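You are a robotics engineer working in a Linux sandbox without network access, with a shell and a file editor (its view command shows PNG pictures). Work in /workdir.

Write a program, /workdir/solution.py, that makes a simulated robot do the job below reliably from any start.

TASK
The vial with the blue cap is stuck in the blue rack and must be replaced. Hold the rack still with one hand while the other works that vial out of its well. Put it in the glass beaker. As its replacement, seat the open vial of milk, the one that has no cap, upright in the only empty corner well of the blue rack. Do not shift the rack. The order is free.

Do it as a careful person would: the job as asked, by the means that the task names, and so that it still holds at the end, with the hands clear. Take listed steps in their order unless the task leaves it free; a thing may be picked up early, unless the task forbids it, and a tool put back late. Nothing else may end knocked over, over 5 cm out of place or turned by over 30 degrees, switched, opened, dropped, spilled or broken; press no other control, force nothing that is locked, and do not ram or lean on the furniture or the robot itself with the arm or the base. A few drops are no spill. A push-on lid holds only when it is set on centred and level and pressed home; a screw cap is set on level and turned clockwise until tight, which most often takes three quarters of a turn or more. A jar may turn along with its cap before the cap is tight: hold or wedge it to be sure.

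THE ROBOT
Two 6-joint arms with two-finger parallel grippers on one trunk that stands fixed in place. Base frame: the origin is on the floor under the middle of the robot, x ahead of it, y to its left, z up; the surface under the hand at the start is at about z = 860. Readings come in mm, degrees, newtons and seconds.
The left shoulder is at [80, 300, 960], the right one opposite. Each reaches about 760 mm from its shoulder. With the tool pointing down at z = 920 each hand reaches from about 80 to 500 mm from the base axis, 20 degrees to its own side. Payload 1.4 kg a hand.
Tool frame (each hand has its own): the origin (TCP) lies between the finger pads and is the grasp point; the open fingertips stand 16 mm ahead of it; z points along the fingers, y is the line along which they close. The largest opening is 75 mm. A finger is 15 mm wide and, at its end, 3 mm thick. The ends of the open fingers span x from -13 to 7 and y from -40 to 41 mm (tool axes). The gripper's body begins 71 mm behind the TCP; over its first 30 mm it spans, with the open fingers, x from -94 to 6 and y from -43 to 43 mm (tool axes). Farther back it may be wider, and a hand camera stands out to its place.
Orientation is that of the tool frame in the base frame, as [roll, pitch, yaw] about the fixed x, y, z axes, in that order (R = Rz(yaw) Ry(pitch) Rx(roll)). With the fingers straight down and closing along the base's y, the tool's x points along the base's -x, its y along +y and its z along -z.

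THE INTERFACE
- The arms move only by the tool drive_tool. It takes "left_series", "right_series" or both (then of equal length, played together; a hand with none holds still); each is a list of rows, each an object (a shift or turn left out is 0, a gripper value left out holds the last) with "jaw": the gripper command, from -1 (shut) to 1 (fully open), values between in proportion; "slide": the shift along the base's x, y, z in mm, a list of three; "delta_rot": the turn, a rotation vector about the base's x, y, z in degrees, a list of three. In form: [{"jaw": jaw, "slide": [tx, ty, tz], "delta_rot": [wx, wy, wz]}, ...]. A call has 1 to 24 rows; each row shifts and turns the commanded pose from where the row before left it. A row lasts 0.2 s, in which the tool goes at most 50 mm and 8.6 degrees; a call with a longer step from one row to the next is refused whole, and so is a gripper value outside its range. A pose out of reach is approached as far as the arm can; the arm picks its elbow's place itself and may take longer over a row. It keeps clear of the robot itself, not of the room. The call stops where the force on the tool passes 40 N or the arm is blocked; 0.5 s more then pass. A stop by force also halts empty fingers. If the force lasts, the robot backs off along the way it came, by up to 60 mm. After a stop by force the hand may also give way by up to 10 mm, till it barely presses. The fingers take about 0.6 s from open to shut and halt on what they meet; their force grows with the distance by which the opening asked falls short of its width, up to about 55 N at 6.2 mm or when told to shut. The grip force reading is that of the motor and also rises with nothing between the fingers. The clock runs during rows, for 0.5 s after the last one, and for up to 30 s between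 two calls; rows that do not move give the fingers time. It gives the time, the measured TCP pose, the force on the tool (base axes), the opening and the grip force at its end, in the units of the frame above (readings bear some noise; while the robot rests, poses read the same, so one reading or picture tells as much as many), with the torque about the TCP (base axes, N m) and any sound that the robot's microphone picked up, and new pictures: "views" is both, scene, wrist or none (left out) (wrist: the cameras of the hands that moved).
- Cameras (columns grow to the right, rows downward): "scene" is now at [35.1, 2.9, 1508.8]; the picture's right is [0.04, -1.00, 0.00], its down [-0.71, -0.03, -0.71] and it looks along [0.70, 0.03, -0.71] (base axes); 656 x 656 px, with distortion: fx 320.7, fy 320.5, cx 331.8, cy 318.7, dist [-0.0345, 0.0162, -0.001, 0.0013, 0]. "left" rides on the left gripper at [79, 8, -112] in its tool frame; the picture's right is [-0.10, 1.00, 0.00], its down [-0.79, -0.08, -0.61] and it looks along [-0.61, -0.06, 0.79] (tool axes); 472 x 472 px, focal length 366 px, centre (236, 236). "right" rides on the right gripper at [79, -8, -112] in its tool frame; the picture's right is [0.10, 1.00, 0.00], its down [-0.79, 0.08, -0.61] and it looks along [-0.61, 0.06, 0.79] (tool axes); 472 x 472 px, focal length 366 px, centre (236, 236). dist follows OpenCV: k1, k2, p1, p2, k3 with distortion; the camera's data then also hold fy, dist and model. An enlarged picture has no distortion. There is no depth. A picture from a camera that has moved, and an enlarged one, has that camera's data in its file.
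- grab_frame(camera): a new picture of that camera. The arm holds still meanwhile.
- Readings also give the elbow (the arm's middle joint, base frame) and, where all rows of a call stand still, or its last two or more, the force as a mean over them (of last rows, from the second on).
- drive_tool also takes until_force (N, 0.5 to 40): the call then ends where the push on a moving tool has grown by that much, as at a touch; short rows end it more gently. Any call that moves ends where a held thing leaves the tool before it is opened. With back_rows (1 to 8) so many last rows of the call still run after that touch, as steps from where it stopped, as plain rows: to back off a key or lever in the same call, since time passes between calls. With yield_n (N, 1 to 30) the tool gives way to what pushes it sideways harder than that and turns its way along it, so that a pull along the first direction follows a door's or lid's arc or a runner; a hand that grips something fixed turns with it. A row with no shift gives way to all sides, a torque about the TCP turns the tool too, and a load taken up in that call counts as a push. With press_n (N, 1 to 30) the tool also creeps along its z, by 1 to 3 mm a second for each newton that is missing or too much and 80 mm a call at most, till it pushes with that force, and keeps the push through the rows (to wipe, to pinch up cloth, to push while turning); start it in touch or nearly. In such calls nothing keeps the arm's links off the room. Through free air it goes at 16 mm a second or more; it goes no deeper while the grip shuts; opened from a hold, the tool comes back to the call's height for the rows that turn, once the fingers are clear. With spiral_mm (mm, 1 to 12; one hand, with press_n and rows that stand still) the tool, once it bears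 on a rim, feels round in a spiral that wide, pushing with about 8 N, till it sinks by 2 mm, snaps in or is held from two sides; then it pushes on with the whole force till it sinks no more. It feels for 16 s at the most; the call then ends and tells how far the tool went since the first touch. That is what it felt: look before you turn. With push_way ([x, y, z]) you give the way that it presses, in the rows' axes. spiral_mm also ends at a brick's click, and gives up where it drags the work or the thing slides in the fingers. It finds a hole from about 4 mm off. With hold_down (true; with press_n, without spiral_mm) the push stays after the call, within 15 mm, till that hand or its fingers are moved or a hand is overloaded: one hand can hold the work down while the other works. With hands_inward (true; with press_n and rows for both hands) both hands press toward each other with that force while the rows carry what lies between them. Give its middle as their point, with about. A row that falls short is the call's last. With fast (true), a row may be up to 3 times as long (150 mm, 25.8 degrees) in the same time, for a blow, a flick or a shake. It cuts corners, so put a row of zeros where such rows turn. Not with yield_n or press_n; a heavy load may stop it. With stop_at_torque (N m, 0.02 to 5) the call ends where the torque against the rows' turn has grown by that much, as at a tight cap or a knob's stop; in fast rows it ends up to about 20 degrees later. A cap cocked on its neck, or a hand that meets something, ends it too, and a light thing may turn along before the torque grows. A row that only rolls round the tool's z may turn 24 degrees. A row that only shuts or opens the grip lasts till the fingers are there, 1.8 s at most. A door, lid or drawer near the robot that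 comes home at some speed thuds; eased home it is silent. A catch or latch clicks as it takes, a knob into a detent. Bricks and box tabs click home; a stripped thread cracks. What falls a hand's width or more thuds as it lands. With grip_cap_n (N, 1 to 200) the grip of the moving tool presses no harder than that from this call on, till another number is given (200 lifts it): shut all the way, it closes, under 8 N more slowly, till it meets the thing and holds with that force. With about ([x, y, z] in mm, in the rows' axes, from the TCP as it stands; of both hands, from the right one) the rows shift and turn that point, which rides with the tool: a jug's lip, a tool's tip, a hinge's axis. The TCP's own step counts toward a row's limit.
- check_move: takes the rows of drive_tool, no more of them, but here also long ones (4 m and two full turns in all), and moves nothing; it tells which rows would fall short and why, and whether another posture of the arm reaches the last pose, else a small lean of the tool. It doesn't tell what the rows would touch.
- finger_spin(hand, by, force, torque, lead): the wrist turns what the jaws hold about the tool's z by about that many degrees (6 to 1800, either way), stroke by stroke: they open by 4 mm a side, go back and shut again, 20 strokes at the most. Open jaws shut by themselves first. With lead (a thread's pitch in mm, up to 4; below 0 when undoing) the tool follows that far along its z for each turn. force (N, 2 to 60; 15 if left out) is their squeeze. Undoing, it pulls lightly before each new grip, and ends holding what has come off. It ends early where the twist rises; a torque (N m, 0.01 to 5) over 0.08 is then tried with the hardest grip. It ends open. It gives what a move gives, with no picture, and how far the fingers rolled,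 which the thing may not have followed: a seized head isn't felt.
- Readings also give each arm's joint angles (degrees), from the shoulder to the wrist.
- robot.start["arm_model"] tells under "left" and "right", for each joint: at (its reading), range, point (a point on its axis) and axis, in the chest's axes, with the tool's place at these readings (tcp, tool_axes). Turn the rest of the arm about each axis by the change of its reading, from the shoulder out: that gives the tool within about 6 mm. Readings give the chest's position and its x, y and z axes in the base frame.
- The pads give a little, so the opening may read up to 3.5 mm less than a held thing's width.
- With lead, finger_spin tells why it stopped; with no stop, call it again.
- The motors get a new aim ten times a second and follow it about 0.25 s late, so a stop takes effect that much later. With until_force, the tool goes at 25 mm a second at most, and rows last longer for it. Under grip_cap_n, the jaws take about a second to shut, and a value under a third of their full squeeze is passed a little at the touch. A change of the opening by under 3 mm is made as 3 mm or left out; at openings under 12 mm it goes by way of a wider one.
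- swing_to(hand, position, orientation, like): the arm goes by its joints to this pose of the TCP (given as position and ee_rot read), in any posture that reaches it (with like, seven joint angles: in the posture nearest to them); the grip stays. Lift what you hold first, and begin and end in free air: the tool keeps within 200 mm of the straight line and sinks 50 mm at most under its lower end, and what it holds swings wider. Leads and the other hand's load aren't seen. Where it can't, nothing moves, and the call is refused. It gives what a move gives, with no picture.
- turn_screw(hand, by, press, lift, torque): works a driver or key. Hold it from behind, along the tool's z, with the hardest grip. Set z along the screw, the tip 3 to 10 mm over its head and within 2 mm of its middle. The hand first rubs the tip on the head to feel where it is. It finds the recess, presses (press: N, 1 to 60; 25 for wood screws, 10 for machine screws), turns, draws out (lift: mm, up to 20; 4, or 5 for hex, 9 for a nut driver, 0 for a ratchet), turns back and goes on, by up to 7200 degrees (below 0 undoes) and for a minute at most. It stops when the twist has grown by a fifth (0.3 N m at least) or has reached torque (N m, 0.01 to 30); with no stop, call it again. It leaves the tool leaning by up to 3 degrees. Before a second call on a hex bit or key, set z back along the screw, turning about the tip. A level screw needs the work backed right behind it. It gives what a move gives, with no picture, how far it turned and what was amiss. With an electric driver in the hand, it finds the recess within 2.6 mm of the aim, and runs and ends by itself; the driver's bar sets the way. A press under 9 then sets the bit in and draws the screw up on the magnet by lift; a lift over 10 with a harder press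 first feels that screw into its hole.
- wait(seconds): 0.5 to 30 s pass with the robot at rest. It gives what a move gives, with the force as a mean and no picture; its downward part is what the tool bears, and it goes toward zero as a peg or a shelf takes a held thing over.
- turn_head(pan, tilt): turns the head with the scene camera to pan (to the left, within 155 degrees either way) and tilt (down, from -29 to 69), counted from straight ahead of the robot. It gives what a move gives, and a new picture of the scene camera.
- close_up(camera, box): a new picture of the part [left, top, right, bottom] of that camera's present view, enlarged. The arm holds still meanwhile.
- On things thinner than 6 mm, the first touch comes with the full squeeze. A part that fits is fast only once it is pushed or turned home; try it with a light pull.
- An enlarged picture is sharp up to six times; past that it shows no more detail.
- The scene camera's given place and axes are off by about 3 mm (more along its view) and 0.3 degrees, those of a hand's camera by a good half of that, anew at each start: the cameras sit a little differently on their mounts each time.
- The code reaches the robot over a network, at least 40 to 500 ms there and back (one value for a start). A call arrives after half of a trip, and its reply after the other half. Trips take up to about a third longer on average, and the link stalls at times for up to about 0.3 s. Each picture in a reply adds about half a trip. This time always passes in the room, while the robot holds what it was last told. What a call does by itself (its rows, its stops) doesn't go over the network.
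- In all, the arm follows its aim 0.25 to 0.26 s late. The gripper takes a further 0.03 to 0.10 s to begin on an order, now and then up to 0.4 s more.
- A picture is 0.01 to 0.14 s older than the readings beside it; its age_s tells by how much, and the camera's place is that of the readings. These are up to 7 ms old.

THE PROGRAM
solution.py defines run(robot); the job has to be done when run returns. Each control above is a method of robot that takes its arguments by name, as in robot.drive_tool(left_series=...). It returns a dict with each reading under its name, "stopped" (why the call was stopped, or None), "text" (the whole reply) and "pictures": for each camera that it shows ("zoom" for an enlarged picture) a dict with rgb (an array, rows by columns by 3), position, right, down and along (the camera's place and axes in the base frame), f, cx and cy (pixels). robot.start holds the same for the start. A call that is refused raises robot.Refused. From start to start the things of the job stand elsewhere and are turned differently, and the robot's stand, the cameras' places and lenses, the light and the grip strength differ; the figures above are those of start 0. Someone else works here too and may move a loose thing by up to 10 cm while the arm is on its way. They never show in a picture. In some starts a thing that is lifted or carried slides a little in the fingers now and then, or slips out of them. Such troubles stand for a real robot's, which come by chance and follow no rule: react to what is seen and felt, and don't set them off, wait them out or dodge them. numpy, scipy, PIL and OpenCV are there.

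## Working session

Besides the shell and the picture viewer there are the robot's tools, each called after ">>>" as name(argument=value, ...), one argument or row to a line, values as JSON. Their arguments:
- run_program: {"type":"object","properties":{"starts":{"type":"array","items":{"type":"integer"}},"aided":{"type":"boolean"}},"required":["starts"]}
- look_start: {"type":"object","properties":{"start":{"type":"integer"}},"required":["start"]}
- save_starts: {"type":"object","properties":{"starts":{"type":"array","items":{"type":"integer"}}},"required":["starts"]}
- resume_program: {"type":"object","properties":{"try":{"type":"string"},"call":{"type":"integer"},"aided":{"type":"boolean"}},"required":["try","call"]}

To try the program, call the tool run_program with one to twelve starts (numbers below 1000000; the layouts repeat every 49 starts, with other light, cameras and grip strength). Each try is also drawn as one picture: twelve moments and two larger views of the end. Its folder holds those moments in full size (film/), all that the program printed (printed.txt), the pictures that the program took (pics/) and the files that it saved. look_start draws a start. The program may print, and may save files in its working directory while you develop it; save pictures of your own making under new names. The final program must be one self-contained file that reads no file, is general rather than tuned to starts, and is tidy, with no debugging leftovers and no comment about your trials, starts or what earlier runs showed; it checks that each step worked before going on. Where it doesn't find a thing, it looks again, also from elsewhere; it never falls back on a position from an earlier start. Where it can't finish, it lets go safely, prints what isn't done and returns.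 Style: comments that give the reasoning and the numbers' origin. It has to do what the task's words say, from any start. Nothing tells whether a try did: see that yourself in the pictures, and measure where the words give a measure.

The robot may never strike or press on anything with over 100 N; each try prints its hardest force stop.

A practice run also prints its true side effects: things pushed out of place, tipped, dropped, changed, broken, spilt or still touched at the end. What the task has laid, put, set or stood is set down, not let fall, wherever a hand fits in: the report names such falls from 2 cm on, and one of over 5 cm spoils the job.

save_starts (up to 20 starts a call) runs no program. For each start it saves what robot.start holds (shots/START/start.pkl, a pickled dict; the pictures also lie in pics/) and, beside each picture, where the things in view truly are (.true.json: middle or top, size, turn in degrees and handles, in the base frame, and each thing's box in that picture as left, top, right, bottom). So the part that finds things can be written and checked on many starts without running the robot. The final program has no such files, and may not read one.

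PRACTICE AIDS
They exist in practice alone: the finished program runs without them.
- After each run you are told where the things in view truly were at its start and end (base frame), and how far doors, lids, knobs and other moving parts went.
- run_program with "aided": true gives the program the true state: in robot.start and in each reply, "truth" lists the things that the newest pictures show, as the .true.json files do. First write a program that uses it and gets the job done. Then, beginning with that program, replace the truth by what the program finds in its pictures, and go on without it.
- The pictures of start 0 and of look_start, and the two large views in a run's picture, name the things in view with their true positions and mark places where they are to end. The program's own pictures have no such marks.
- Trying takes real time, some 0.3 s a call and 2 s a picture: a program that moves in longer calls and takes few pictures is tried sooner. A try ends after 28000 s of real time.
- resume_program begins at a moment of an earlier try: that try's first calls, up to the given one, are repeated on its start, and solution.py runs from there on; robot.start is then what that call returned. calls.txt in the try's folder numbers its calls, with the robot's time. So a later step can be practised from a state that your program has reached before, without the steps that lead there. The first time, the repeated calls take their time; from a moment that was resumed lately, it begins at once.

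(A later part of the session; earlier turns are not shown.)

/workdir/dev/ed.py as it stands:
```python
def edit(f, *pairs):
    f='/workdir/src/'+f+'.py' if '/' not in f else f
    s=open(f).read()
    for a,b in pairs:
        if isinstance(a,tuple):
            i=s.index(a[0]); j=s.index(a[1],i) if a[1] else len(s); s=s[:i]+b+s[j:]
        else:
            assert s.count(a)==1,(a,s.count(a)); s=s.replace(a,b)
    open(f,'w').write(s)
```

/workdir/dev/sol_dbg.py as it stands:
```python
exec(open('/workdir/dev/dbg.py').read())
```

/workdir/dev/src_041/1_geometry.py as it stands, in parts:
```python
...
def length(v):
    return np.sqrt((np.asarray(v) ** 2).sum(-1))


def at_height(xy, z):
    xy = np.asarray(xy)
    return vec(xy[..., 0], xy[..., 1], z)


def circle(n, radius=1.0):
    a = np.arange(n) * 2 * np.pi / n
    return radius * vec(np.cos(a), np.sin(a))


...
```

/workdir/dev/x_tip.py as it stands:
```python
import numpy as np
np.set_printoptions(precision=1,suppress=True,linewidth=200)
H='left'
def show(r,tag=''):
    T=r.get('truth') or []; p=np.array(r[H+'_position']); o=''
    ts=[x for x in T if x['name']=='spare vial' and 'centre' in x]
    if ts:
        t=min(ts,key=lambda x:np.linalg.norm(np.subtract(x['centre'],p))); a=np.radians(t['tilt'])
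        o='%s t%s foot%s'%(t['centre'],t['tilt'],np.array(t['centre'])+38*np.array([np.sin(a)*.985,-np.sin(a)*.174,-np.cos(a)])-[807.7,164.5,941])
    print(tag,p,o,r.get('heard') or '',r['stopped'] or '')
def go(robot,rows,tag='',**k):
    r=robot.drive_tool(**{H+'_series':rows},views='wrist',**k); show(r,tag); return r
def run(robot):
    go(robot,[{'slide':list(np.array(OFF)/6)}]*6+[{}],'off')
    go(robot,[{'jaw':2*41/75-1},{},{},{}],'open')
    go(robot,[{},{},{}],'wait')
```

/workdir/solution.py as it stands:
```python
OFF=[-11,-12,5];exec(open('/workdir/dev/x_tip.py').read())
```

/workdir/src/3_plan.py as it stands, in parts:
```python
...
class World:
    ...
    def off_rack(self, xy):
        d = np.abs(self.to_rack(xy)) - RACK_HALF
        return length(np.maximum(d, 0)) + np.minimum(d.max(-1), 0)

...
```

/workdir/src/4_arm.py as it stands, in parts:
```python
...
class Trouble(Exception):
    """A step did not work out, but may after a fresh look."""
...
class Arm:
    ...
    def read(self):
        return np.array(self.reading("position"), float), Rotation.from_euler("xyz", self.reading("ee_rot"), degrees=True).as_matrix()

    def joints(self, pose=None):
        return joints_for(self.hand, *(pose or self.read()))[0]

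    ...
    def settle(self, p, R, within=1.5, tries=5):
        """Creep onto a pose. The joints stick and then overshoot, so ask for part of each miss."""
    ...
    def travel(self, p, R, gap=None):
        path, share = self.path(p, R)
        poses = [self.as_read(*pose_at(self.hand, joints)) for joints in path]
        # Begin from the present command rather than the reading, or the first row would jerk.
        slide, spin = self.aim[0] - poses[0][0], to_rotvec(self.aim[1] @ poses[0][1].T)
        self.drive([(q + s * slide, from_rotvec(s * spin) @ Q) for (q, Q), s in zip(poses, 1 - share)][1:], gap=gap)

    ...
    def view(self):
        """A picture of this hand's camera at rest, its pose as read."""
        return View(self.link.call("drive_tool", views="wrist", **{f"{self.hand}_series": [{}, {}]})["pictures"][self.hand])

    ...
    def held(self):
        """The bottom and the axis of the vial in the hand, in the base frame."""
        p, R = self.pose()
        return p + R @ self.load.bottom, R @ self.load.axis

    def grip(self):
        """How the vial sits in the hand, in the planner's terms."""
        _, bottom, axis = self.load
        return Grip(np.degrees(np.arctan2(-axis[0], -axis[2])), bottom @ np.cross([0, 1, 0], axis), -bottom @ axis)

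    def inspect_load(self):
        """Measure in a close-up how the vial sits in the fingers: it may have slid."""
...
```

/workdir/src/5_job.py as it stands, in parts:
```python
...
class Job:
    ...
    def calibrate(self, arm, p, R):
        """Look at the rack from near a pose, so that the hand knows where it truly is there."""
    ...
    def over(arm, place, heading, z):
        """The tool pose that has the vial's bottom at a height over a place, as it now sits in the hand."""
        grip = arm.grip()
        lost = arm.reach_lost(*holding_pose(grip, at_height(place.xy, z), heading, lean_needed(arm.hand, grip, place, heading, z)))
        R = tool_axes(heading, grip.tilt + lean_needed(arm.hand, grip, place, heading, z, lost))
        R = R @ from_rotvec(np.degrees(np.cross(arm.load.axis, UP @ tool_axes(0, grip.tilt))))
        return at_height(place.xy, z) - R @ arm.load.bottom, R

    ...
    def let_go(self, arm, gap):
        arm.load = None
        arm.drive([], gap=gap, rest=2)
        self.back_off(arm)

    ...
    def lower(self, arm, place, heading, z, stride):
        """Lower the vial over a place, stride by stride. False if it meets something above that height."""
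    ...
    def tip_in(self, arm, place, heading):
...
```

```bash
cd /workdir/dev; cat > e1.py <<'EOF'
from ed import edit
edit('5_job',
("ORDER = ('milk', 'blue')  #DBG\n",""),
("for vial in ORDER:",'for vial in ("blue", "milk"):'),
(("    def tip_in(","    # The plan."),'''    def tip_in(self, arm, place, heading):
        """The arm reaches this well only with the milk leaning back: bring its foot to the mouth and let it slide in."""
        self.calibrate(arm, *self.over(arm, place, heading, CARRY_HEIGHT))
        arm.inspect_load()
        arm.travel(*self.over(arm, place, heading, CARRY_HEIGHT))
        for above, within in ((24, 3), (12, 1.5)):
            arm.inspect_load()
            arm.settle(*self.over(arm, place, heading, RACK_TOP + above), within=within)
        arm.inspect_load()
        self.lower(arm, place, heading, RACK_TOP + 4, 4)    # any lower, and the hand's camera rests on the rack
        arm.view()  #DBG
        print('   tip', arm.grip(), arm.held()[0] - at_height(place.xy, RACK_TOP), arm.joints())  #DBG
        if length(arm.held()[0] - at_height(place.xy, RACK_TOP + 4)) > 6:
            raise Trouble("the vial of milk did not come near enough to its well")
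        self.let_go(arm, RELEASE_GAP["milk"])

'''))
EOF
python e1.py; cd ..; cp dev/sol_dbg.py solution.py; cat dev/tr.sh; ls runs | tail -5
```

```text
#!/bin/bash
# tr.sh run from to : compact trace lines by call number
awk -v a=$2 -v b=$3 '{n=$1+0; if($1 ~ /^[0-9]+$/) cur=n; if(cur>=a && cur<=b) print}' /workdir/runs/$1/trace.txt | sed -E 's/ +/ /g; s/\[ /[/g; s/ \]/]/g; s/ sd .*//' | cut -c1-${4:-150}
044_start0
045_start0
046_start0
047_start0
048_start0
```

>>> run_program(
  starts=[0,2,49,51],
  aided=true,
)

```text
start 0: the program ran to its end; ended at 352 s after 169 calls; force stops 0; side effects: none; picture: runs/049_start0/film.png
truly, at the start (base frame, mm): sample rack middle [634.0, 187.0, 903.0], turned 16.0 degrees; lab beaker middle [514.0, -64.0, 907.0], turned -163.0 degrees; spare vial middle [530.0, -209.0, 898.0], turned -66.0 degrees; sample vial middle [460.0, 210.0, 923.0], turned 106.0 degrees; vial cap middle [460.0, 210.0, 958.0], turned 106.0 degrees; vial cap middle [505.0, 223.0, 958.0], turned 106.0 degrees; vial cap middle [549.0, 235.0, 958.0], turned 106.0 degrees; sample vial middle [497.0, 77.0, 923.0], turned 106.0 degrees; vial cap middle [593.0, 247.0, 958.0], turned 106.0 degrees; vial cap middle [497.0, 77.0, 958.0], turned 106.0 degrees; vial cap middle [638.0, 260.0, 958.0], turned 106.0 degrees; right bench drawer middle [552.0, -13.0, 718.0], slid to 0.0 (shut 0.0, open 360.0); mixer switch middle [698.0, -90.0, 896.0], turned to 0.0 degrees (shut 0.0, open 60.0); vortex mixer plug middle [778.0, -318.0, 935.0], turned 180.0 degrees; vial cap middle [682.0, 272.0, 958.0], turned 106.0 degrees; vortex mixer cord middle [793.0, -227.0, 870.0]
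truly, at the end (base frame, mm): sample rack middle [634.0, 187.0, 903.0], turned 16.0 degrees; lab beaker middle [514.0, -64.0, 907.0], turned -163.0 degrees; spare vial middle [806.0, 164.0, 923.0], turned -1.0 degrees; vial cap middle [460.0, 210.0, 958.0], turned 106.0 degrees; vial cap middle [505.0, 223.0, 958.0], turned 106.0 degrees; sample vial middle [460.0, 210.0, 923.0], turned 106.0 degrees; vial cap middle [549.0, 235.0, 958.0], turned 106.0 degrees; vial cap middle [593.0, 247.0, 958.0], turned 106.0 degrees; right bay front latch middle [692.0, 575.0, 984.0], turned to 90.0 degrees (shut 0.0, open 90.0); vial cap middle [638.0, 260.0, 958.0], turned 106.0 degrees
truly, parts that move: right bench drawer slides from 0 (shut) to 360 (open) mm: 0 at the start, 0 to 0 on the way, 0 at the end; mixer switch turns from 0 (shut) to 60 (open) degrees: 0 at the start, 0 to 0 on the way, 0 at the end; right bay front latch turns from 0 (shut) to 90 (open) degrees: 90 at the start, 90 to 90 on the way, 90 at the end; mixer cup slides from 0 (shut) to 4 (open) mm: -0 at the start, -0 to -0 on the way, -0 at the end; count button slides from 0 (shut) to 3 (open) mm: -0 at the start, -0 to -0 on the way, -0 at the end
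10> plan_routes L t54 a6 b80 s+0/+0 f18 c59
10> plan_hold c53 [-92. -46.] t62.0
10> plan_hold c27 [-138.    0.] t46.0
84> plan_routes NONE
84> plan_routes R t42 a5 b77 s+0/+0 f0 c1 > L t54 a10 b76 s+0/+0 f56 c146
127> plan_routes NONE
127> plan_routes L t54 a10 b76 s+0/+0 f56 c146
   tip Grip(tilt=np.float64(53.377473313782346), ahead=np.float64(10.923516035001304), below=np.float64(72.8562826443188)) [ 0.7 -1.6  4.9] [-11.6  65
Done: both vials are seen in their places.

start 2: the program ran to its end; ended at 240 s after 136 calls; force stops 0; side effects: none; picture: runs/049_start2/film.png
truly, at the start (base frame, mm): sample rack middle [647.0, 193.0, 903.0], turned -6.0 degrees; lab beaker middle [550.0, -121.0, 907.0], turned 22.0 degrees; spare vial middle [459.0, -215.0, 898.0], turned -110.0 degrees; sample vial middle [495.0, 280.0, 923.0], turned 84.0 degrees; vial cap middle [495.0, 280.0, 958.0], turned 84.0 degrees; sample vial middle [479.0, 142.0, 923.0], turned 84.0 degrees; sample vial middle [540.0, 274.0, 923.0], turned 84.0 degrees; vial cap middle [479.0, 142.0, 958.0], turned 84.0 degrees; vial cap middle [540.0, 274.0, 958.0], turned 84.0 degrees; sample vial middle [586.0, 269.0, 923.0], turned 84.0 degrees; vial cap middle [586.0, 269.0, 958.0], turned 84.0 degrees; mixer switch middle [648.0, -90.0, 896.0], turned to 0.0 degrees (shut 0.0, open 60.0); vortex mixer plug middle [728.0, -318.0, 935.0], turned 180.0 degrees; vial cap middle [632.0, 264.0, 958.0], turned 84.0 degrees; right bench drawer middle [502.0, -13.0, 718.0], slid to 0.0 (shut 0.0, open 360.0); vortex mixer cord middle [743.0, -227.0, 870.0]
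truly, at the end (base frame, mm): sample rack middle [647.0, 193.0, 903.0], turned -6.0 degrees; spare vial middle [564.0, -115.0, 903.0], turned 69.0 degrees; lab beaker middle [550.0, -121.0, 907.0], turned 22.0 degrees; spare vial middle [801.0, 104.0, 923.0], turned -67.0 degrees; vial cap middle [495.0, 279.0, 958.0], turned 84.0 degrees; sample vial middle [495.0, 279.0, 923.0], turned 84.0 degrees; vial cap middle [541.0, 274.0, 958.0], turned 84.0 degrees; sample vial middle [541.0, 274.0, 923.0], turned 84.0 degrees; right bay front latch middle [642.0, 575.0, 984.0], turned to 90.0 degrees (shut 0.0, open 90.0); vial cap middle [586.0, 269.0, 958.0], turned 84.0 degrees; sample vial middle [586.0, 269.0, 923.0], turned 84.0 degrees; vial cap middle [479.0, 142.0, 958.0], turned 84.0 degrees; count button middle [678.0, 395.0, 932.0], slid to -0.0 (shut 0.0, open 3.0); vial cap middle [632.0, 264.0, 958.0], turned 84.0 degrees; sample vial middle [479.0, 142.0, 923.0], turned 84.0 degrees
truly, parts that move: mixer switch turns from 0 (shut) to 60 (open) degrees: 0 at the start, 0 to 0 on the way, 0 at the end; right bench drawer slides from 0 (shut) to 360 (open) mm: 0 at the start, 0 to 0 on the way, 0 at the end; right bay front latch turns from 0 (shut) to 90 (open) degrees: 90 at the start, 90 to 90 on the way, 90 at the end; count button slides from 0 (shut) to 3 (open) mm: -0 at the start, -0 to -0 on the way, -0 at the end; mixer cup slides from 0 (shut) to 4 (open) mm: -0 at the start, -0 to -0 on the way, -0 at the end
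10> plan_routes L t52 a6 b80 s+0/+0 f0 c22 > R t42 a5 b81 s+0/+0 f16 c28
10> plan_hold c78 [92. 46.] t83.0
10> plan_hold c26 [138.   0.] t40.0
89> plan_routes NONE
89> plan_routes L t54 a10 b76 s+0/+0 f56 c117
   tip Grip(tilt=np.float64(52.952534899309704), ahead=np.float64(9.821157458650164), below=np.float64(75.98616260062303)) [ 2.9 -0.4  5.4] [-14.5  66
Done: both vials are seen in their places.

start 49: the program ran to its end; ended at 281 s after 166 calls; force stops 0; side effects: none; picture: runs/049_start49/film.png
truly, at the start (base frame, mm): sample rack middle [634.0, 187.0, 903.0], turned 16.0 degrees; lab beaker middle [514.0, -64.0, 907.0], turned -163.0 degrees; spare vial middle [530.0, -209.0, 898.0], turned -66.0 degrees; sample vial middle [460.0, 210.0, 923.0], turned 106.0 degrees; vial cap middle [460.0, 210.0, 958.0], turned 106.0 degrees; vial cap middle [505.0, 223.0, 958.0], turned 106.0 degrees; vial cap middle [549.0, 235.0, 958.0], turned 106.0 degrees; sample vial middle [497.0, 77.0, 923.0], turned 106.0 degrees; vial cap middle [593.0, 247.0, 958.0], turned 106.0 degrees; vial cap middle [497.0, 77.0, 958.0], turned 106.0 degrees; vial cap middle [638.0, 260.0, 958.0], turned 106.0 degrees; mixer switch middle [698.0, -90.0, 896.0], turned to 0.0 degrees (shut 0.0, open 60.0); right bench drawer middle [552.0, -13.0, 718.0], slid to 0.0 (shut 0.0, open 360.0); vortex mixer plug middle [778.0, -318.0, 935.0], turned 180.0 degrees; vial cap middle [682.0, 272.0, 958.0], turned 106.0 degrees; vortex mixer cord middle [793.0, -227.0, 870.0]
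truly, at the end (base frame, mm): sample rack middle [634.0, 187.0, 903.0], turned 16.0 degrees; lab beaker middle [514.0, -64.0, 907.0], turned -163.0 degrees; spare vial middle [807.0, 165.0, 923.0], turned -3.0 degrees; vial cap middle [460.0, 210.0, 958.0], turned 106.0 degrees; vial cap middle [505.0, 223.0, 958.0], turned 106.0 degrees; sample vial middle [460.0, 210.0, 923.0], turned 106.0 degrees; vial cap middle [549.0, 235.0, 958.0], turned 106.0 degrees; vial cap middle [593.0, 247.0, 958.0], turned 106.0 degrees; right bay front latch middle [692.0, 575.0, 984.0], turned to 90.0 degrees (shut 0.0, open 90.0); vial cap middle [638.0, 260.0, 958.0], turned 106.0 degrees
truly, parts that move: mixer switch turns from 0 (shut) to 60 (open) degrees: 0 at the start, 0 to 0 on the way, 0 at the end; right bench drawer slides from 0 (shut) to 360 (open) mm: 0 at the start, 0 to 0 on the way, 0 at the end; right bay front latch turns from 0 (shut) to 90 (open) degrees: 90 at the start, 90 to 90 on the way, 90 at the end; mixer cup slides from 0 (shut) to 4 (open) mm: -0 at the start, -0 to -0 on the way, -0 at the end
10> plan_routes L t52 a6 b80 s+0/+0 f16 c56
10> plan_hold c48 [-92. -46.] t62.0
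10> plan_hold c27 [-138.    0.] t46.0
85> plan_routes NONE
85> plan_routes R t40 a5 b77 s+0/+0 f0 c1 > L t54 a10 b76 s+0/+0 f56 c99
124> plan_routes NONE
124> plan_routes L t54 a10 b76 s+0/+0 f56 c100
   tip Grip(tilt=np.float64(52.011683568636826), ahead=np.float64(8.967668484070218), below=np.float64(75.00030604611464)) [ 1.  -0.   3.2] [-11.6  65
Done: both vials are seen in their places.

start 51: the program ran to its end; ended at 256 s after 139 calls; force stops 0; side effects: none; picture: runs/049_start51/film.png
truly, at the start (base frame, mm): sample rack middle [647.0, 193.0, 903.0], turned -6.0 degrees; lab beaker middle [550.0, -121.0, 907.0], turned 22.0 degrees; spare vial middle [459.0, -215.0, 898.0], turned -110.0 degrees; sample vial middle [495.0, 280.0, 923.0], turned 84.0 degrees; vial cap middle [495.0, 280.0, 958.0], turned 84.0 degrees; sample vial middle [479.0, 142.0, 923.0], turned 84.0 degrees; sample vial middle [540.0, 274.0, 923.0], turned 84.0 degrees; vial cap middle [479.0, 142.0, 958.0], turned 84.0 degrees; vial cap middle [540.0, 274.0, 958.0], turned 84.0 degrees; sample vial middle [586.0, 269.0, 923.0], turned 84.0 degrees; vial cap middle [586.0, 269.0, 958.0], turned 84.0 degrees; mixer switch middle [648.0, -90.0, 896.0], turned to 0.0 degrees (shut 0.0, open 60.0); vortex mixer plug middle [728.0, -318.0, 935.0], turned 180.0 degrees; vial cap middle [632.0, 264.0, 958.0], turned 84.0 degrees; right bench drawer middle [502.0, -13.0, 718.0], slid to 0.0 (shut 0.0, open 360.0); vortex mixer cord middle [743.0, -227.0, 870.0]
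truly, at the end (base frame, mm): sample rack middle [647.0, 193.0, 903.0], turned -6.0 degrees; lab beaker middle [550.0, -121.0, 907.0], turned 22.0 degrees; spare vial middle [799.0, 104.0, 923.0], turned -73.0 degrees; vial cap middle [495.0, 279.0, 958.0], turned 84.0 degrees; sample vial middle [495.0, 279.0, 923.0], turned 84.0 degrees; vial cap middle [541.0, 274.0, 958.0], turned 84.0 degrees; sample vial middle [541.0, 274.0, 923.0], turned 84.0 degrees; right bay front latch middle [642.0, 575.0, 984.0], turned to 90.0 degrees (shut 0.0, open 90.0); vial cap middle [586.0, 269.0, 958.0], turned 84.0 degrees; vial cap middle [479.0, 142.0, 958.0], turned 84.0 degrees; vial cap middle [632.0, 264.0, 958.0], turned 84.0 degrees; sample vial middle [479.0, 142.0, 923.0], turned 84.0 degrees; count button middle [678.0, 395.0, 932.0], slid to -0.0 (shut 0.0, open 3.0)
truly, parts that move: mixer switch turns from 0 (shut) to 60 (open) degrees: 0 at the start, 0 to 0 on the way, 0 at the end; right bench drawer slides from 0 (shut) to 360 (open) mm: 0 at the start, 0 to 0 on the way, 0 at the end; right bay front latch turns from 0 (shut) to 90 (open) degrees: 90 at the start, 90 to 90 on the way, 90 at the end; count button slides from 0 (shut) to 3 (open) mm: -0 at the start, -0 to -0 on the way, -0 at the end; mixer cup slides from 0 (shut) to 4 (open) mm: -0 at the start, -0 to -0 on the way, -0 at the end
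10> plan_routes L t52 a6 b80 s+0/+0 f0 c24 > R t44 a5 b81 s+0/+0 f16 c29
10> plan_hold c79 [92. 46.] t83.0
10> plan_hold c26 [138.   0.] t40.0
91> plan_routes NONE
91> plan_routes L t54 a10 b76 s+0/+0 f56 c160
   tip Grip(tilt=np.float64(54.03070097823374), ahead=np.float64(11.217017244527735), below=np.float64(74.91559060182061)) [ 1.1 -0.1  5.9] [-14.3  67
Done: both vials are seen in their places.
```

View /workdir/runs/049_start0/film.png

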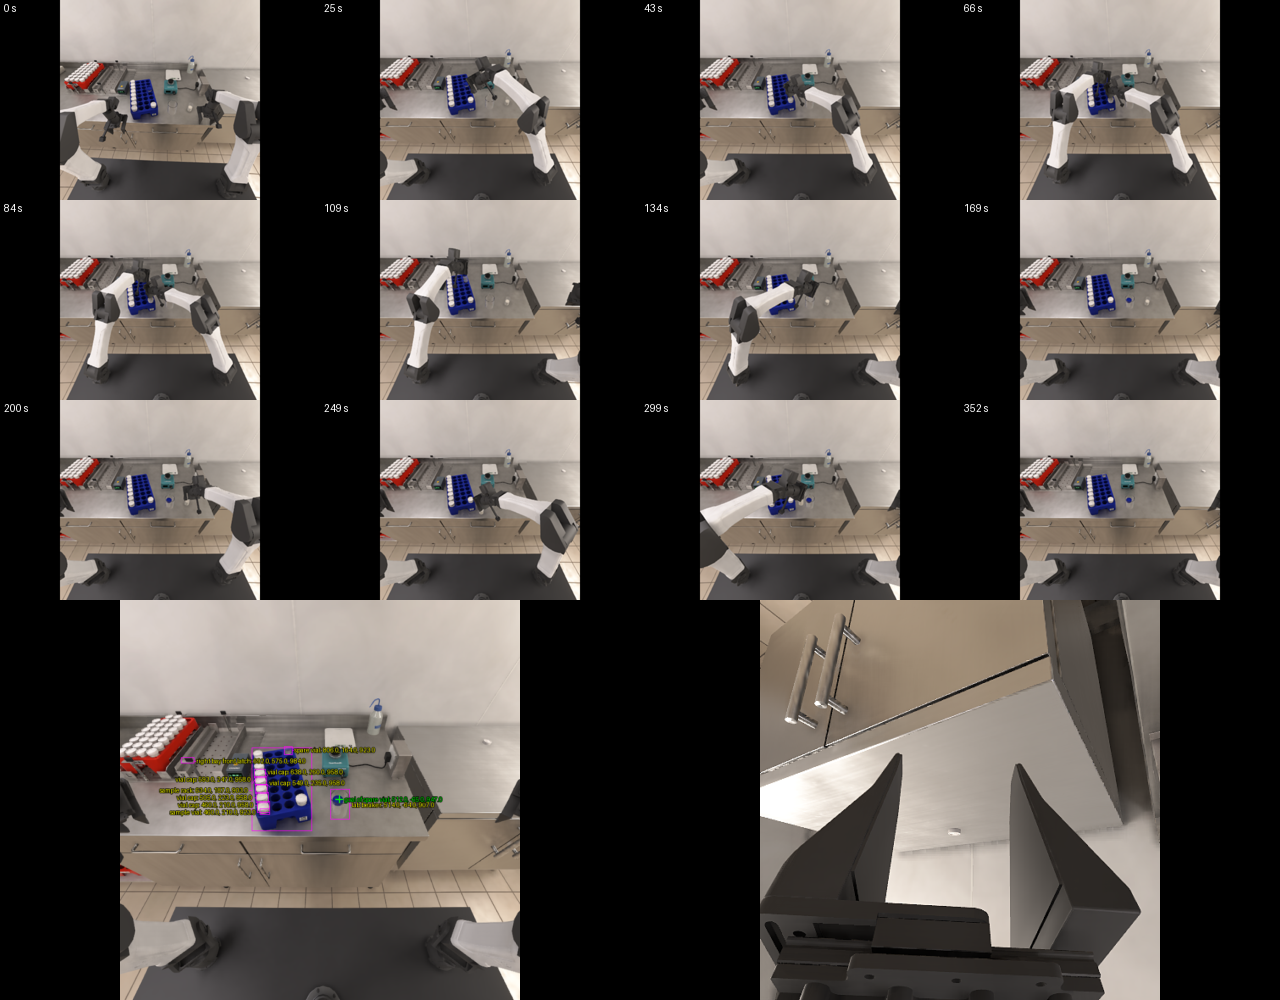

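```bash
cd /workdir; for r in 049_start0 049_start51; do echo $r; dev/tr.sh $r 140 170 170 | grep -v head | tail -42; done | cut -c1-170 | head -70
```

```text
049_start0
140 291.5 L pick_up [445.9 7.7 934.] lag [1.8 -1.5 -1.2] [0.2 -0. 0.2] F [3 -2 1] gap 64.0 0
141 294.4 L grasp [445.7 7.5 934.] lag [1.6 -1.7 -1.2] [0.2 -0. 0.2] F [1 -1 0] gap 34.8 27
142 299.0 L raise_to [445. 8.5 1048.6] b[453.1 2.5 975.3] lag [0.4 -0.5 -10.7] [0.9 0.9 0.] F [0 1 -3] gap 34.8 27
143 fit milk [452.9 0.9 975.4] moved [0.8 -1.4 0.1] lean [1.3 2.1] 0.38 ERR [2.6 -0.1 0.4] tilt 2
144 305.2 L calibrate [596.3 196.1 1063.2] b[596.3 194.7 989.3] lag [-1. -1.9 1.1] [0.4 0.3 0.4] F [-8 0 -5] gap 34.8 27
145 view calibrate TRUE beaker[522.4 -62.9] vial[600.4 192.1 990.] t9
145 learn left 233 err [2. 3.8 0.6 -2.6 0.1 0.3] change [-0.2 -0.4 0.3 -0. -0. -0.]
146 fit milk [596.1 194.2 989.8] moved [-0.1 -0.1 0.1] lean [8.3 1.8] 0.53 ERR [-0.1 0.1 -0.6] tilt 9
147 312.8 L tip_in [774. 170.9 1040.2] b[814. 165. 978.4] lag [-1.4 -0.3 -1.9] [0.5 0.9 -0.3] F [-12 3 -3] gap 34.8 27
148 fit milk [813.4 166.1 978.1] moved [-0.8 1. -0.3] lean [-21. -0.9] 0.26 ERR [0.2 -0.4 1.5] tilt 24
149 316.6 L tip_in [776.9 171.2 1034.4] b[816.5 165.5 972.4] lag [-0.5 -0.3 0.6] [0.3 0.6 0.2] F [5 -1 2] gap 34.8 27
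150 318.6 L tip_in [777.4 170.7 1024.1] b[816.2 164.9 961.7] lag [-0.3 -0.7 -4.9] [0.5 0.9 0.3] F [-8 3 -1] gap 34.8 27
151 320.1 L tip_in [777.6 170.7 1024.5] b[816.6 164.5 962.2] lag [0.1 -1.2 -6.6] [0.5 0.9 0.2] F [-7 2 -2] gap 34.8 27
152 fit milk [816.1 164.4 962.5] moved [-0.5 -0.2 0.2] lean [-20.7 -0.] 0.29 ERR [-0.3 2.5 1.9] tilt 23
153 324.0 L tip_in [776.7 170.4 1018.4] b[814.4 164.2 955.9] lag [-1.5 -1.8 -6.8] [0.7 1.1 0.3] F [-2 0 0] gap 34.8 27
154 325.5 L tip_in [777.1 170.4 1020.8] b[814.8 163.8 958.3] lag [-2.4 -2.5 -2.6] [0.7 1. -0.1] F [-13 2 -2] gap 34.8 27
155 327.2 L tip_in [778.3 171.7 1020.2] b[816.3 165. 957.9] lag [-2.3 -1.9 0.2] [0.6 0.6 -0.1] F [-1 -1 1] gap 34.8 27
156 328.9 L tip_in [779.3 171.4 1018.4] b[817.2 164.8 956.] lag [-1.6 -1.9 1.4] [0.4 0.5 0.] F [-4 0 0] gap 34.8 27
157 330.4 L tip_in [779.2 171.5 1018.1] b[817.1 164.9 955.7] lag [-1.3 -1.8 2.9] [0.2 0.4 0.1] F [0 0 1] gap 34.8 27
158 fit milk [817.3 165.1 955.3] moved [0.2 0.2 -0.3] lean [-22.5 0.9] 0.27 ERR [-1.2 2.9 1.3] tilt 23
159 333.9 L lower [779.7 171.1 1012.3] b[817.5 164.7 949.4] lag [-0.4 -1.5 0.9] [-0.2 0.5 -0.] F [1 0 1] gap 34.8 27
160 335.4 L lower [779.5 169.6 1009.] b[817.1 163.4 946.] lag [-0.2 -2.5 1.3] [-0.4 0.4 -0.3] F [4 0 2] gap 34.8 27
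161 view tip_in TRUE beaker[522.4 -62.9] vial[804.4 165.1 941.] t22
162 338.5 L let_go [780.2 170.2 1009.6] lag [0.5 -1.9 1.9] [-0.2 0.1 -0.] F [-5 0 -1] gap 40.7 0
163 340.4 L back_off [779.7 170.7 1016.9] lag [0.4 -1.8 -9.2] [-0. 0.9 -0.] F [3 0 0] gap 40.7 0
164 342.7 L back_off [761.7 173.6 1067.9] lag [2.7 -2.1 -9.4] [-0.1 0.5 -0.1] F [3 -1 -1] gap 40.7 0
166 349.8 L park [302.9 479.6 1079.7] lag [3.4 -0.9 -0.3] [0.2 -0.1 -0.1] F [3 1 2] gap 40.7 0
 find_beaker [517.6 -66.2] 1.00
 find_cap [522.3 -61.4] 0.76
Done: both vials are seen in their places.
049_start51
```

```bash
cd /workdir; cat > dev/x_moved.py <<'EOF'
# dev only: make the program's first belief about the beaker and the milk wrong, as if they had been moved since
exec(open('/workdir/dev/dbg.py').read())
FAKE={'beaker':True,'milk':True}; OFF={}
_loc=Job.locate
def locate(self,name):
    _loc(self,name); w=self.world
    if FAKE.get(name) and name in w.standing:
        if name not in OFF:
            rng=np.random.default_rng(int(abs(w.standing[name][0])*1000)%100000)
            for _ in range(200):
                d=rng.uniform(15,100)*circle(36)[rng.integers(36)]; q=w.standing[name]+d
                if w.off_rack(q)>45 and w.edge+35<q[0]<600 and all(length(q-x)>70 for n,x in w.standing.items() if n!=name): break
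            OFF[name]=d; print('FAKE',name,d)
        w.standing[name]=w.standing[name]+OFF[name]
Job.locate=locate
_pib=Job.put_in_beaker
def pib(self,*a): FAKE['beaker']=False; return _pib(self,*a)
Job.put_in_beaker=pib
_pu=Job.pick_up
def pu(self,trip,vial):
    if vial=='milk': FAKE['milk']=False
    return _pu(self,trip,vial)
Job.pick_up=pu
EOF
echo "exec(open('/workdir/dev/x_moved.py').read())" > solution.py; sed -n 1,200p src/2_vision.py | head -5
```

```text
# ---------------------------------------------------------------------------------------------
# Seeing. Each thing is found by projecting its known shape into a picture and scoring the match.
# ---------------------------------------------------------------------------------------------
MILK_R, MILK_LOW, MILK_HIGH = 16.3, 2.5, 39.5   # the milk inside its vial
SHOWN_PART = {"milk": (MILK_R, MILK_LOW, MILK_HIGH), "blue": (CAP_R, CAPPED_H - CAP_H, CAPPED_H)}
```

>>> run_program(
  starts=[1,3,4,6,7,8],
  aided=true,
)

```text
start 1: the program ran to its end; ended at 397 s after 199 calls; force stops 0; side effects: none; picture: runs/050_start1/film.png
truly, at the start (base frame, mm): sample rack middle [534.0, 210.0, 903.0], turned 108.0 degrees; lab beaker middle [594.0, -60.0, 907.0], turned -82.0 degrees; spare vial middle [518.0, -238.0, 898.0], turned 128.0 degrees; sample vial middle [447.0, 254.0, 923.0], turned -162.0 degrees; vial cap middle [447.0, 254.0, 958.0], turned -162.0 degrees; sample vial middle [461.0, 210.0, 923.0], turned -162.0 degrees; vial cap middle [461.0, 210.0, 958.0], turned -162.0 degrees; sample vial middle [476.0, 167.0, 923.0], turned -162.0 degrees; vial cap middle [476.0, 167.0, 958.0], turned -162.0 degrees; sample vial middle [490.0, 123.0, 923.0], turned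 -162.0 degrees; vial cap middle [490.0, 123.0, 958.0], turned -162.0 degrees; sample vial middle [504.0, 79.0, 923.0], turned -162.0 degrees; vial cap middle [504.0, 79.0, 958.0], turned -162.0 degrees; vial cap middle [592.0, 253.0, 958.0], turned -162.0 degrees; sample vial middle [519.0, 36.0, 923.0], turned -162.0 degrees; vial cap middle [519.0, 36.0, 958.0], turned -162.0 degrees
truly, at the end (base frame, mm): sample rack middle [534.0, 210.0, 903.0], turned 108.0 degrees; lab beaker middle [594.0, -60.0, 907.0], turned -82.0 degrees; spare vial middle [550.0, 383.0, 923.0], turned 179.0 degrees; vial cap middle [418.0, 341.0, 958.0], turned -162.0 degrees; sample vial middle [418.0, 341.0, 923.0], turned -162.0 degrees; vial cap middle [433.0, 298.0, 958.0], turned -162.0 degrees; sample vial middle [433.0, 298.0, 923.0], turned -162.0 degrees; vial cap middle [447.0, 254.0, 958.0], turned -162.0 degrees; sample vial middle [447.0, 254.0, 923.0], turned -162.0 degrees; vial cap middle [461.0, 210.0, 958.0], turned -162.0 degrees; sample vial middle [461.0, 210.0, 923.0], turned -162.0 degrees; vial cap middle [476.0, 167.0, 958.0], turned -162.0 degrees; sample vial middle [476.0, 167.0, 923.0], turned -162.0 degrees; right bay front latch middle [692.0, 525.0, 984.0], turned to 90.0 degrees (shut 0.0, open 90.0); vial cap middle [490.0, 123.0, 958.0], turned -162.0 degrees; sample vial middle [490.0, 123.0, 923.0], turned -162.0 degrees
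truly, parts that move: right bench drawer slides from 0 (shut) to 360 (open) mm: 0 at the start, 0 to 0 on the way, 0 at the end; mixer switch turns from 0 (shut) to 60 (open) degrees: 0 at the start, 0 to 0 on the way, 0 at the end; right bay front latch turns from 0 (shut) to 90 (open) degrees: 90 at the start, 90 to 90 on the way, 90 at the end; count button slides from 0 (shut) to 3 (open) mm: -0 at the start, -0 to -0 on the way, -0 at the end; mixer cup slides from 0 (shut) to 4 (open) mm: -0 at the start, -0 to -0 on the way, -0 at the end
FAKE beaker [-26.3 -72.2]
FAKE milk [-37.5   6.6]
10> plan_routes L t44 a5 b81 s+0/+0 f0 c9 > R t46 a5 b81 s+0/+0 f16 c30
10> plan_hold c35 [-138.    0.] t56.0
78> plan_routes R t46 a5 b81 s+0/+0 f16 c30
Setback: the beaker is not where it was.
106> plan_routes R t46 a5 b79 s+0/+0 f16 c41
140> plan_routes L t59 a6 b67 s+0/-10 f16 c37
160> plan_routes L t59 a8 b76 s+0/-10 f9 c7
Done: both vials are seen in their places.

start 3: the program ran to its end; ended at 271 s after 150 calls; force stops 0; side effects: none; picture: runs/050_start3/film.png
truly, at the start (base frame, mm): sample rack middle [564.0, 126.0, 903.0], turned -1.0 degrees; spare vial middle [585.0, 56.0, 923.0], turned 89.0 degrees; lab beaker middle [618.0, -194.0, 907.0], turned -138.0 degrees; spare vial middle [520.0, -160.0, 898.0], turned 135.0 degrees; tray 5 rack front left well top [723.0, 53.0, 885.0], turned -1.0 degrees; sample vial middle [405.0, 199.0, 923.0], turned 89.0 degrees; sample vial middle [451.0, 198.0, 923.0], turned 89.0 degrees; vial cap middle [405.0, 199.0, 958.0], turned 89.0 degrees; vial cap middle [451.0, 198.0, 958.0], turned 89.0 degrees; sample vial middle [497.0, 197.0, 923.0], turned 89.0 degrees; vial cap middle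 [497.0, 197.0, 958.0], turned 89.0 degrees; vial cap middle [543.0, 196.0, 958.0], turned 89.0 degrees; vial cap middle [589.0, 194.0, 958.0], turned 89.0 degrees; sample vial middle [401.0, 61.0, 923.0], turned 89.0 degrees; vial cap middle [401.0, 61.0, 958.0], turned 89.0 degrees; vial cap middle [635.0, 193.0, 958.0], turned 89.0 degrees
truly, at the end (base frame, mm): sample rack middle [564.0, 126.0, 903.0], turned -1.0 degrees; spare vial middle [618.0, -193.0, 902.0], turned 67.0 degrees; lab beaker middle [618.0, -194.0, 907.0], turned -138.0 degrees; spare vial middle [722.0, 54.0, 923.0], turned 143.0 degrees; tray 5 rack front left well top [723.0, 53.0, 885.0], turned -1.0 degrees; vial cap middle [405.0, 199.0, 958.0], turned 89.0 degrees; sample vial middle [405.0, 199.0, 923.0], turned 89.0 degrees; vial cap middle [451.0, 198.0, 958.0], turned 89.0 degrees; sample vial middle [451.0, 198.0, 923.0], turned 89.0 degrees; vial cap middle [497.0, 196.0, 958.0], turned 89.0 degrees; sample vial middle [497.0, 196.0, 923.0], turned 89.0 degrees; vial cap middle [543.0, 195.0, 958.0], turned 89.0 degrees; right bay front latch middle [692.0, 575.0, 984.0], turned to 90.0 degrees (shut 0.0, open 90.0); vial cap middle [589.0, 194.0, 958.0], turned 89.0 degrees; vial cap middle [402.0, 61.0, 958.0], turned 89.0 degrees
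truly, parts that move: right bench drawer slides from 0 (shut) to 360 (open) mm: 0 at the start, 0 to 0 on the way, 0 at the end; mixer switch turns from 0 (shut) to 60 (open) degrees: 0 at the start, 0 to 0 on the way, 0 at the end; right bay front latch turns from 0 (shut) to 90 (open) degrees: 90 at the start, 90 to 90 on the way, 90 at the end; mixer cup slides from 0 (shut) to 4 (open) mm: -0 at the start, -0 to -0 on the way, -0 at the end
FAKE beaker [-51.3  61.1]
FAKE milk [ 75.3 -63.2]
10> plan_routes R t52 a6 b80 s+0/+0 f16 c54
10> plan_hold c56 [92. 46.] t68.0
10> plan_hold c26 [138.   0.] t40.0
Setback: the beaker is not where it was.
60> plan_routes R t52 a10 b80 s+0/+0 f18 c34
91> plan_routes R t74 a11 b72 s+45/+0 f9 c101
Setback: the vial of milk is not where it was.
102> plan_routes R t74 a11 b72 s+0/+0 f9 c80
Done: both vials are seen in their places.

start 4: the program ran to its end; ended at 388 s after 179 calls; force stops 0; side effects: none; picture: runs/050_start4/film.png
truly, at the start (base frame, mm): sample rack middle [526.0, 285.0, 903.0], turned -101.0 degrees; lab beaker middle [623.0, -88.0, 907.0], turned -116.0 degrees; spare vial middle [539.0, -120.0, 898.0], turned 20.0 degrees; tray 5 rack front left well top [429.0, 139.0, 885.0], turned -101.0 degrees; vial cap middle [454.0, 275.0, 958.0], turned -11.0 degrees; sample vial middle [590.0, 250.0, 923.0], turned -11.0 degrees; sample vial middle [581.0, 204.0, 923.0], turned -11.0 degrees; sample vial middle [598.0, 295.0, 923.0], turned -11.0 degrees; vial cap middle [590.0, 250.0, 958.0], turned -11.0 degrees; vial cap middle [581.0, 204.0, 958.0], turned -11.0 degrees; vial cap middle [598.0, 295.0, 958.0], turned -11.0 degrees; sample vial middle [573.0, 159.0, 923.0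], turned -11.0 degrees; sample vial middle [607.0, 340.0, 923.0], turned -11.0 degrees; vial cap middle [573.0, 159.0, 958.0], turned -11.0 degrees; vial cap middle [607.0, 340.0, 958.0], turned -11.0 degrees; sample vial middle [564.0, 114.0, 923.0], turned -11.0 degrees
truly, at the end (base frame, mm): sample rack middle [526.0, 285.0, 903.0], turned -101.0 degrees; spare vial middle [624.0, -87.0, 902.0], turned -61.0 degrees; lab beaker middle [623.0, -88.0, 907.0], turned -116.0 degrees; spare vial middle [428.0, 140.0, 923.0], turned 44.0 degrees; vial cap middle [488.0, 456.0, 958.0], turned -11.0 degrees; sample vial middle [488.0, 456.0, 923.0], turned -11.0 degrees; vial cap middle [623.0, 431.0, 958.0], turned -11.0 degrees; vial cap middle [615.0, 385.0, 958.0], turned -11.0 degrees; vial cap middle [607.0, 340.0, 958.0], turned -11.0 degrees; sample vial middle [623.0, 431.0, 923.0], turned -11.0 degrees; sample vial middle [615.0, 385.0, 923.0], turned -11.0 degrees; vial cap middle [598.0, 295.0, 958.0], turned -11.0 degrees; sample vial middle [607.0, 340.0, 923.0], turned -11.0 degrees; sample vial middle [598.0, 295.0, 923.0], turned -11.0 degrees; vial cap middle [590.0, 250.0, 958.0], turned -11.0 degrees; sample vial middle [590.0, 250.0, 923.0], turned -11.0 degrees
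truly, parts that move: right bench drawer slides from 0 (shut) to 360 (open) mm: 0 at the start, 0 to 0 on the way, 0 at the end; mixer switch turns from 0 (shut) to 60 (open) degrees: 0 at the start, 0 to 0 on the way, 0 at the end; mixer cup slides from 0 (shut) to 4 (open) mm: -0 at the start, -0 to -0 on the way, -0 at the end
FAKE beaker [-36.9  -6.5]
FAKE milk [-46.6  26.9]
10> plan_routes L t40 a5 b81 s+0/+0 f0 c7 > R t48 a5 b80 s+0/+0 f16 c32
10> plan_hold c32 [-138.   46.] t52.0
10> plan_hold c22 [92. 46.] t24.0
79> plan_routes R t48 a5 b80 s+0/+0 f16 c32
Setback: the beaker is not where it was.
101> plan_routes R t49 a3 b81 s+0/+0 f16 c34
134> plan_routes R t48 a5 b68 s+0/+0 f16 c15
Done: both vials are seen in their places.

start 6: the program ran to its end; ended at 400 s after 201 calls; force stops 0; side effects: none; picture: runs/050_start6/film.png
truly, at the start (base frame, mm): sample rack middle [713.0, 125.0, 903.0], turned 170.0 degrees; lab beaker middle [600.0, -318.0, 907.0], turned -137.0 degrees; spare vial middle [481.0, -144.0, 898.0], turned -115.0 degrees; sample vial middle [543.0, 84.0, 923.0], turned -99.0 degrees; vial cap middle [543.0, 84.0, 958.0], turned -99.0 degrees; vial cap middle [588.0, 76.0, 958.0], turned -99.0 degrees; right bench drawer middle [602.0, -113.0, 718.0], slid to 0.0 (shut 0.0, open 360.0); vial cap middle [702.0, 197.0, 958.0], turned -99.0 degrees; vial cap middle [634.0, 68.0, 958.0], turned -99.0 degrees; mixer switch middle [748.0, -190.0, 896.0], turned to 0.0 degrees (shut 0.0, open 60.0); vial cap middle [679.0, 61.0, 958.0], turned -99.0 degrees; count button middle [778.0, 295.0, 932.0], slid to -0.0 (shut 0.0, open 3.0); right bay front latch middle [742.0, 475.0, 984.0], turned to 90.0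 degrees (shut 0.0, open 90.0); middle bench drawer middle [602.0, 600.0, 718.0], slid to 0.0 (shut 0.0, open 360.0); vial cap middle [724.0, 53.0, 958.0], turned -99.0 degrees; vortex mixer cord middle [843.0, -327.0, 870.0]
truly, at the end (base frame, mm): sample rack middle [713.0, 125.0, 903.0], turned 171.0 degrees; lab beaker middle [600.0, -318.0, 907.0], turned -137.0 degrees; spare vial middle [566.0, 220.0, 923.0], turned -77.0 degrees; tray 5 rack front left well top [566.0, 220.0, 885.0], turned 171.0 degrees; vial cap middle [604.0, -316.0, 937.0], turned -142.0 degrees; right bay front latch middle [742.0, 475.0, 984.0], turned to 90.0 degrees (shut 0.0, open 90.0)
truly, parts that move: right bench drawer slides from 0 (shut) to 360 (open) mm: 0 at the start, 0 to 0 on the way, 0 at the end; mixer switch turns from 0 (shut) to 60 (open) degrees: 0 at the start, 0 to 0 on the way, 0 at the end; count button slides from 0 (shut) to 3 (open) mm: -0 at the start, -0 to -0 on the way, -0 at the end; right bay front latch turns from 0 (shut) to 90 (open) degrees: 90 at the start, 90 to 90 on the way, 90 at the end; middle bench drawer slides from 0 (shut) to 360 (open) mm: 0 at the start, 0 to 0 on the way, 0 at the end; mixer cup slides from 0 (shut) to 4 (open) mm: -0 at the start, -0 to -0 on the way, -0 at the end
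FAKE beaker [ -0.  -92.3]
FAKE milk [ 87.8 -15.5]
10> plan_routes L t68 a7 b77 s-20/+0 f0 c28 > R t48 a5 b80 s+0/+0 f16 c31
10> plan_hold c43 [138.   0.] t62.0
82> plan_routes R t48 a5 b80 s+0/+0 f16 c31
Setback: the beaker is not where it was.
107> plan_routes R t48 a4 b79 s+0/+0 f18 c30
137> plan_routes L t62 a7 b66 s+0/+0 f16 c35
Setback: the vial of milk is not where it was.
151> plan_routes L t56 a6 b67 s+0/+0 f16 c21
!! 195 rack moved [0. 0. 0.] 1.0
Done: both vials are seen in their places.

start 7: the program ran to its end; ended at 502 s after 273 calls; force stops 0; side effects: spilled 29 ml or g; something was spilt; picture: runs/050_start7/film.png
truly, at the start (base frame, mm): sample rack middle [557.0, 199.0, 903.0], turned -93.0 degrees; lab beaker middle [685.0, -290.0, 907.0], turned -58.0 degrees; spare vial middle [583.0, -105.0, 898.0], turned -67.0 degrees; vial cap middle [487.0, 180.0, 958.0], turned -3.0 degrees; sample vial middle [630.0, 264.0, 923.0], turned -3.0 degrees; sample vial middle [633.0, 310.0, 923.0], turned -3.0 degrees; sample vial middle [627.0, 218.0, 923.0], turned -3.0 degrees; vial cap middle [630.0, 264.0, 958.0], turned -3.0 degrees; vial cap middle [633.0, 310.0, 958.0], turned -3.0 degrees; sample vial middle [635.0, 356.0, 923.0], turned -3.0 degrees; vial cap middle [627.0, 218.0, 958.0], turned -3.0 degrees; vial cap middle [635.0, 356.0, 958.0], turned -3.0 degrees; sample vial middle [625.0, 172.0, 923.0], turned -3.0 degrees; vial cap middle [625.0, 172.0, 958.0], turned -3.0 degrees; right bench drawer middle [602.0, -63.0, 718.0], slid to 0.0 (shut 0.0, open 360.0); sample vial middle [622.0, 126.0, 923.0], turned -3.0 degrees
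truly, at the end (base frame, mm): sample rack middle [557.0, 199.0, 903.0], turned -93.0 degrees; lab beaker middle [685.0, -291.0, 907.0], turned -58.0 degrees; spare vial middle [613.0, -132.0, 877.0], turned -156.0 degrees; vial cap middle [497.0, 364.0, 958.0], turned -3.0 degrees; sample vial middle [497.0, 364.0, 923.0], turned -3.0 degrees; vial cap middle [635.0, 356.0, 958.0], turned -3.0 degrees; sample vial middle [635.0, 356.0, 923.0], turned -3.0 degrees; vial cap middle [633.0, 310.0, 958.0], turned -3.0 degrees; sample vial middle [633.0, 310.0, 923.0], turned -3.0 degrees; vial cap middle [630.0, 264.0, 958.0], turned -3.0 degrees; sample vial middle [630.0, 264.0, 923.0], turned -3.0 degrees; vial cap middle [627.0, 218.0, 958.0], turned -3.0 degrees; sample vial middle [627.0, 218.0, 923.0], turned -3.0 degrees
truly, parts that move: right bench drawer slides from 0 (shut) to 360 (open) mm: 0 at the start, 0 to 0 on the way, 0 at the end; mixer switch turns from 0 (shut) to 60 (open) degrees: 0 at the start, 0 to 0 on the way, 0 at the end; mixer cup slides from 0 (shut) to 4 (open) mm: -0 at the start, -0 to -0 on the way, -0 at the end; kitchen scale tare button slides from 0 (shut) to 2 (open) mm: -0 at the start, -0 to -0 on the way, -0 at the end
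FAKE beaker [-80.2 -14.1]
FAKE milk [-20.7  24.6]
10> plan_routes L t48 a5 b80 s+0/+0 f0 c10 > R t46 a5 b81 s+0/+0 f16 c30
10> plan_hold c33 [-138.   -0.] t48.0
10> plan_hold c23 [92. 46.] t20.0
Setback: the beaker is not where it was.
62> plan_routes R t52 a8 b79 s+0/+0 f18 c45
92> plan_routes R t48 a5 b68 s+0/+0 f16 c13
!! 104 STOPPED stopped in row 14 (right hand): the held thing left the tool; the commanded pose is now the measured one
Setback: the right hand was stopped: stopped in row 14 (right hand): the held thing left the tool; the commanded pose is now the measured one.
Setback: the vial of milk is not seen standing anywhere.
Setback: the vial of milk is not seen standing anywhere.
Setback: the vial of milk is not seen standing anywhere.
Setback: the vial of milk is not seen standing anywhere.
Setback: the vial of milk is not seen standing anywhere.
Setback: the vial of milk is not seen standing anywhere.
Setback: the vial of milk is not seen standing anywhere.
Not done: the vial of milk is not in the corner well.

start 8: the program ran to its end; ended at 278 s after 141 calls; force stops 0; side effects: none; picture: runs/050_start8/film.png
truly, at the start (base frame, mm): sample rack middle [556.0, 228.0, 903.0], turned -25.0 degrees; lab beaker middle [619.0, -242.0, 907.0], turned -88.0 degrees; spare vial middle [506.0, -92.0, 898.0], turned -180.0 degrees; vial cap middle [438.0, 358.0, 958.0], turned 65.0 degrees; sample vial middle [438.0, 358.0, 923.0], turned 65.0 degrees; vial cap middle [381.0, 232.0, 958.0], turned 65.0 degrees; vial cap middle [480.0, 339.0, 958.0], turned 65.0 degrees; sample vial middle [381.0, 232.0, 923.0], turned 65.0 degrees; sample vial middle [480.0, 339.0, 923.0], turned 65.0 degrees; vial cap middle [522.0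, 319.0, 958.0], turned 65.0 degrees; sample vial middle [522.0, 319.0, 923.0], turned 65.0 degrees; mixer switch middle [698.0, -90.0, 896.0], turned to 0.0 degrees (shut 0.0, open 60.0); right bench drawer middle [552.0, -13.0, 718.0], slid to 0.0 (shut 0.0, open 360.0); vial cap middle [564.0, 300.0, 958.0], turned 65.0 degrees; sample vial middle [564.0, 300.0, 923.0], turned 65.0 degrees; vortex mixer plug middle [778.0, -318.0, 935.0], turned 180.0 degrees
truly, at the end (base frame, mm): sample rack middle [556.0, 228.0, 903.0], turned -25.0 degrees; lab beaker middle [619.0, -242.0, 907.0], turned -88.0 degrees; spare vial middle [674.0, 100.0, 923.0], turned -168.0 degrees; vial cap middle [438.0, 358.0, 958.0], turned 65.0 degrees; sample vial middle [438.0, 358.0, 923.0], turned 65.0 degrees; vial cap middle [480.0, 339.0, 958.0], turned 65.0 degrees; sample vial middle [480.0, 339.0, 923.0], turned 65.0 degrees; vial cap middle [381.0, 232.0, 958.0], turned 65.0 degrees; vial cap middle [522.0, 319.0, 958.0], turned 65.0 degrees; sample vial middle [381.0, 232.0, 923.0], turned 65.0 degrees; sample vial middle [522.0, 319.0, 923.0], turned 65.0 degrees; vial cap middle [564.0, 300.0, 958.0], turned 65.0 degrees; sample vial middle [564.0, 300.0, 923.0], turned 65.0 degrees; vial cap middle [606.0, 281.0, 958.0], turned 65.0 degrees; sample vial middle [606.0, 281.0, 923.0], turned 65.0 degrees; right bay front latch middle [692.0, 575.0, 984.0], turned to 90.0 degrees (shut 0.0, open 90.0)
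truly, parts that move: mixer switch turns from 0 (shut) to 60 (open) degrees: 0 at the start, 0 to 0 on the way, 0 at the end; right bench drawer slides from 0 (shut) to 360 (open) mm: 0 at the start, 0 to 0 on the way, 0 at the end; right bay front latch turns from 0 (shut) to 90 (open) degrees: 90 at the start, 90 to 90 on the way, 90 at the end; mixer cup slides from 0 (shut) to 4 (open) mm: -0 at the start, -0 to -0 on the way, -0 at the end
FAKE beaker [-23.7 -65.2]
FAKE milk [ -3.3 -18.6]
10> plan_routes L t44 a5 b81 s+0/+0 f0 c7 > R t44 a5 b81 s+0/+0 f16 c29
10> plan_hold c75 [-138.   46.] t83.0
10> plan_hold c27 [92. -0.] t48.0
Setback: the beaker is not where it was.
61> plan_routes R t56 a8 b84 s+0/+0 f16 c23
92> plan_routes L t54 a6 b68 s+0/-10 f16 c33
Done: both vials are seen in their places.
```

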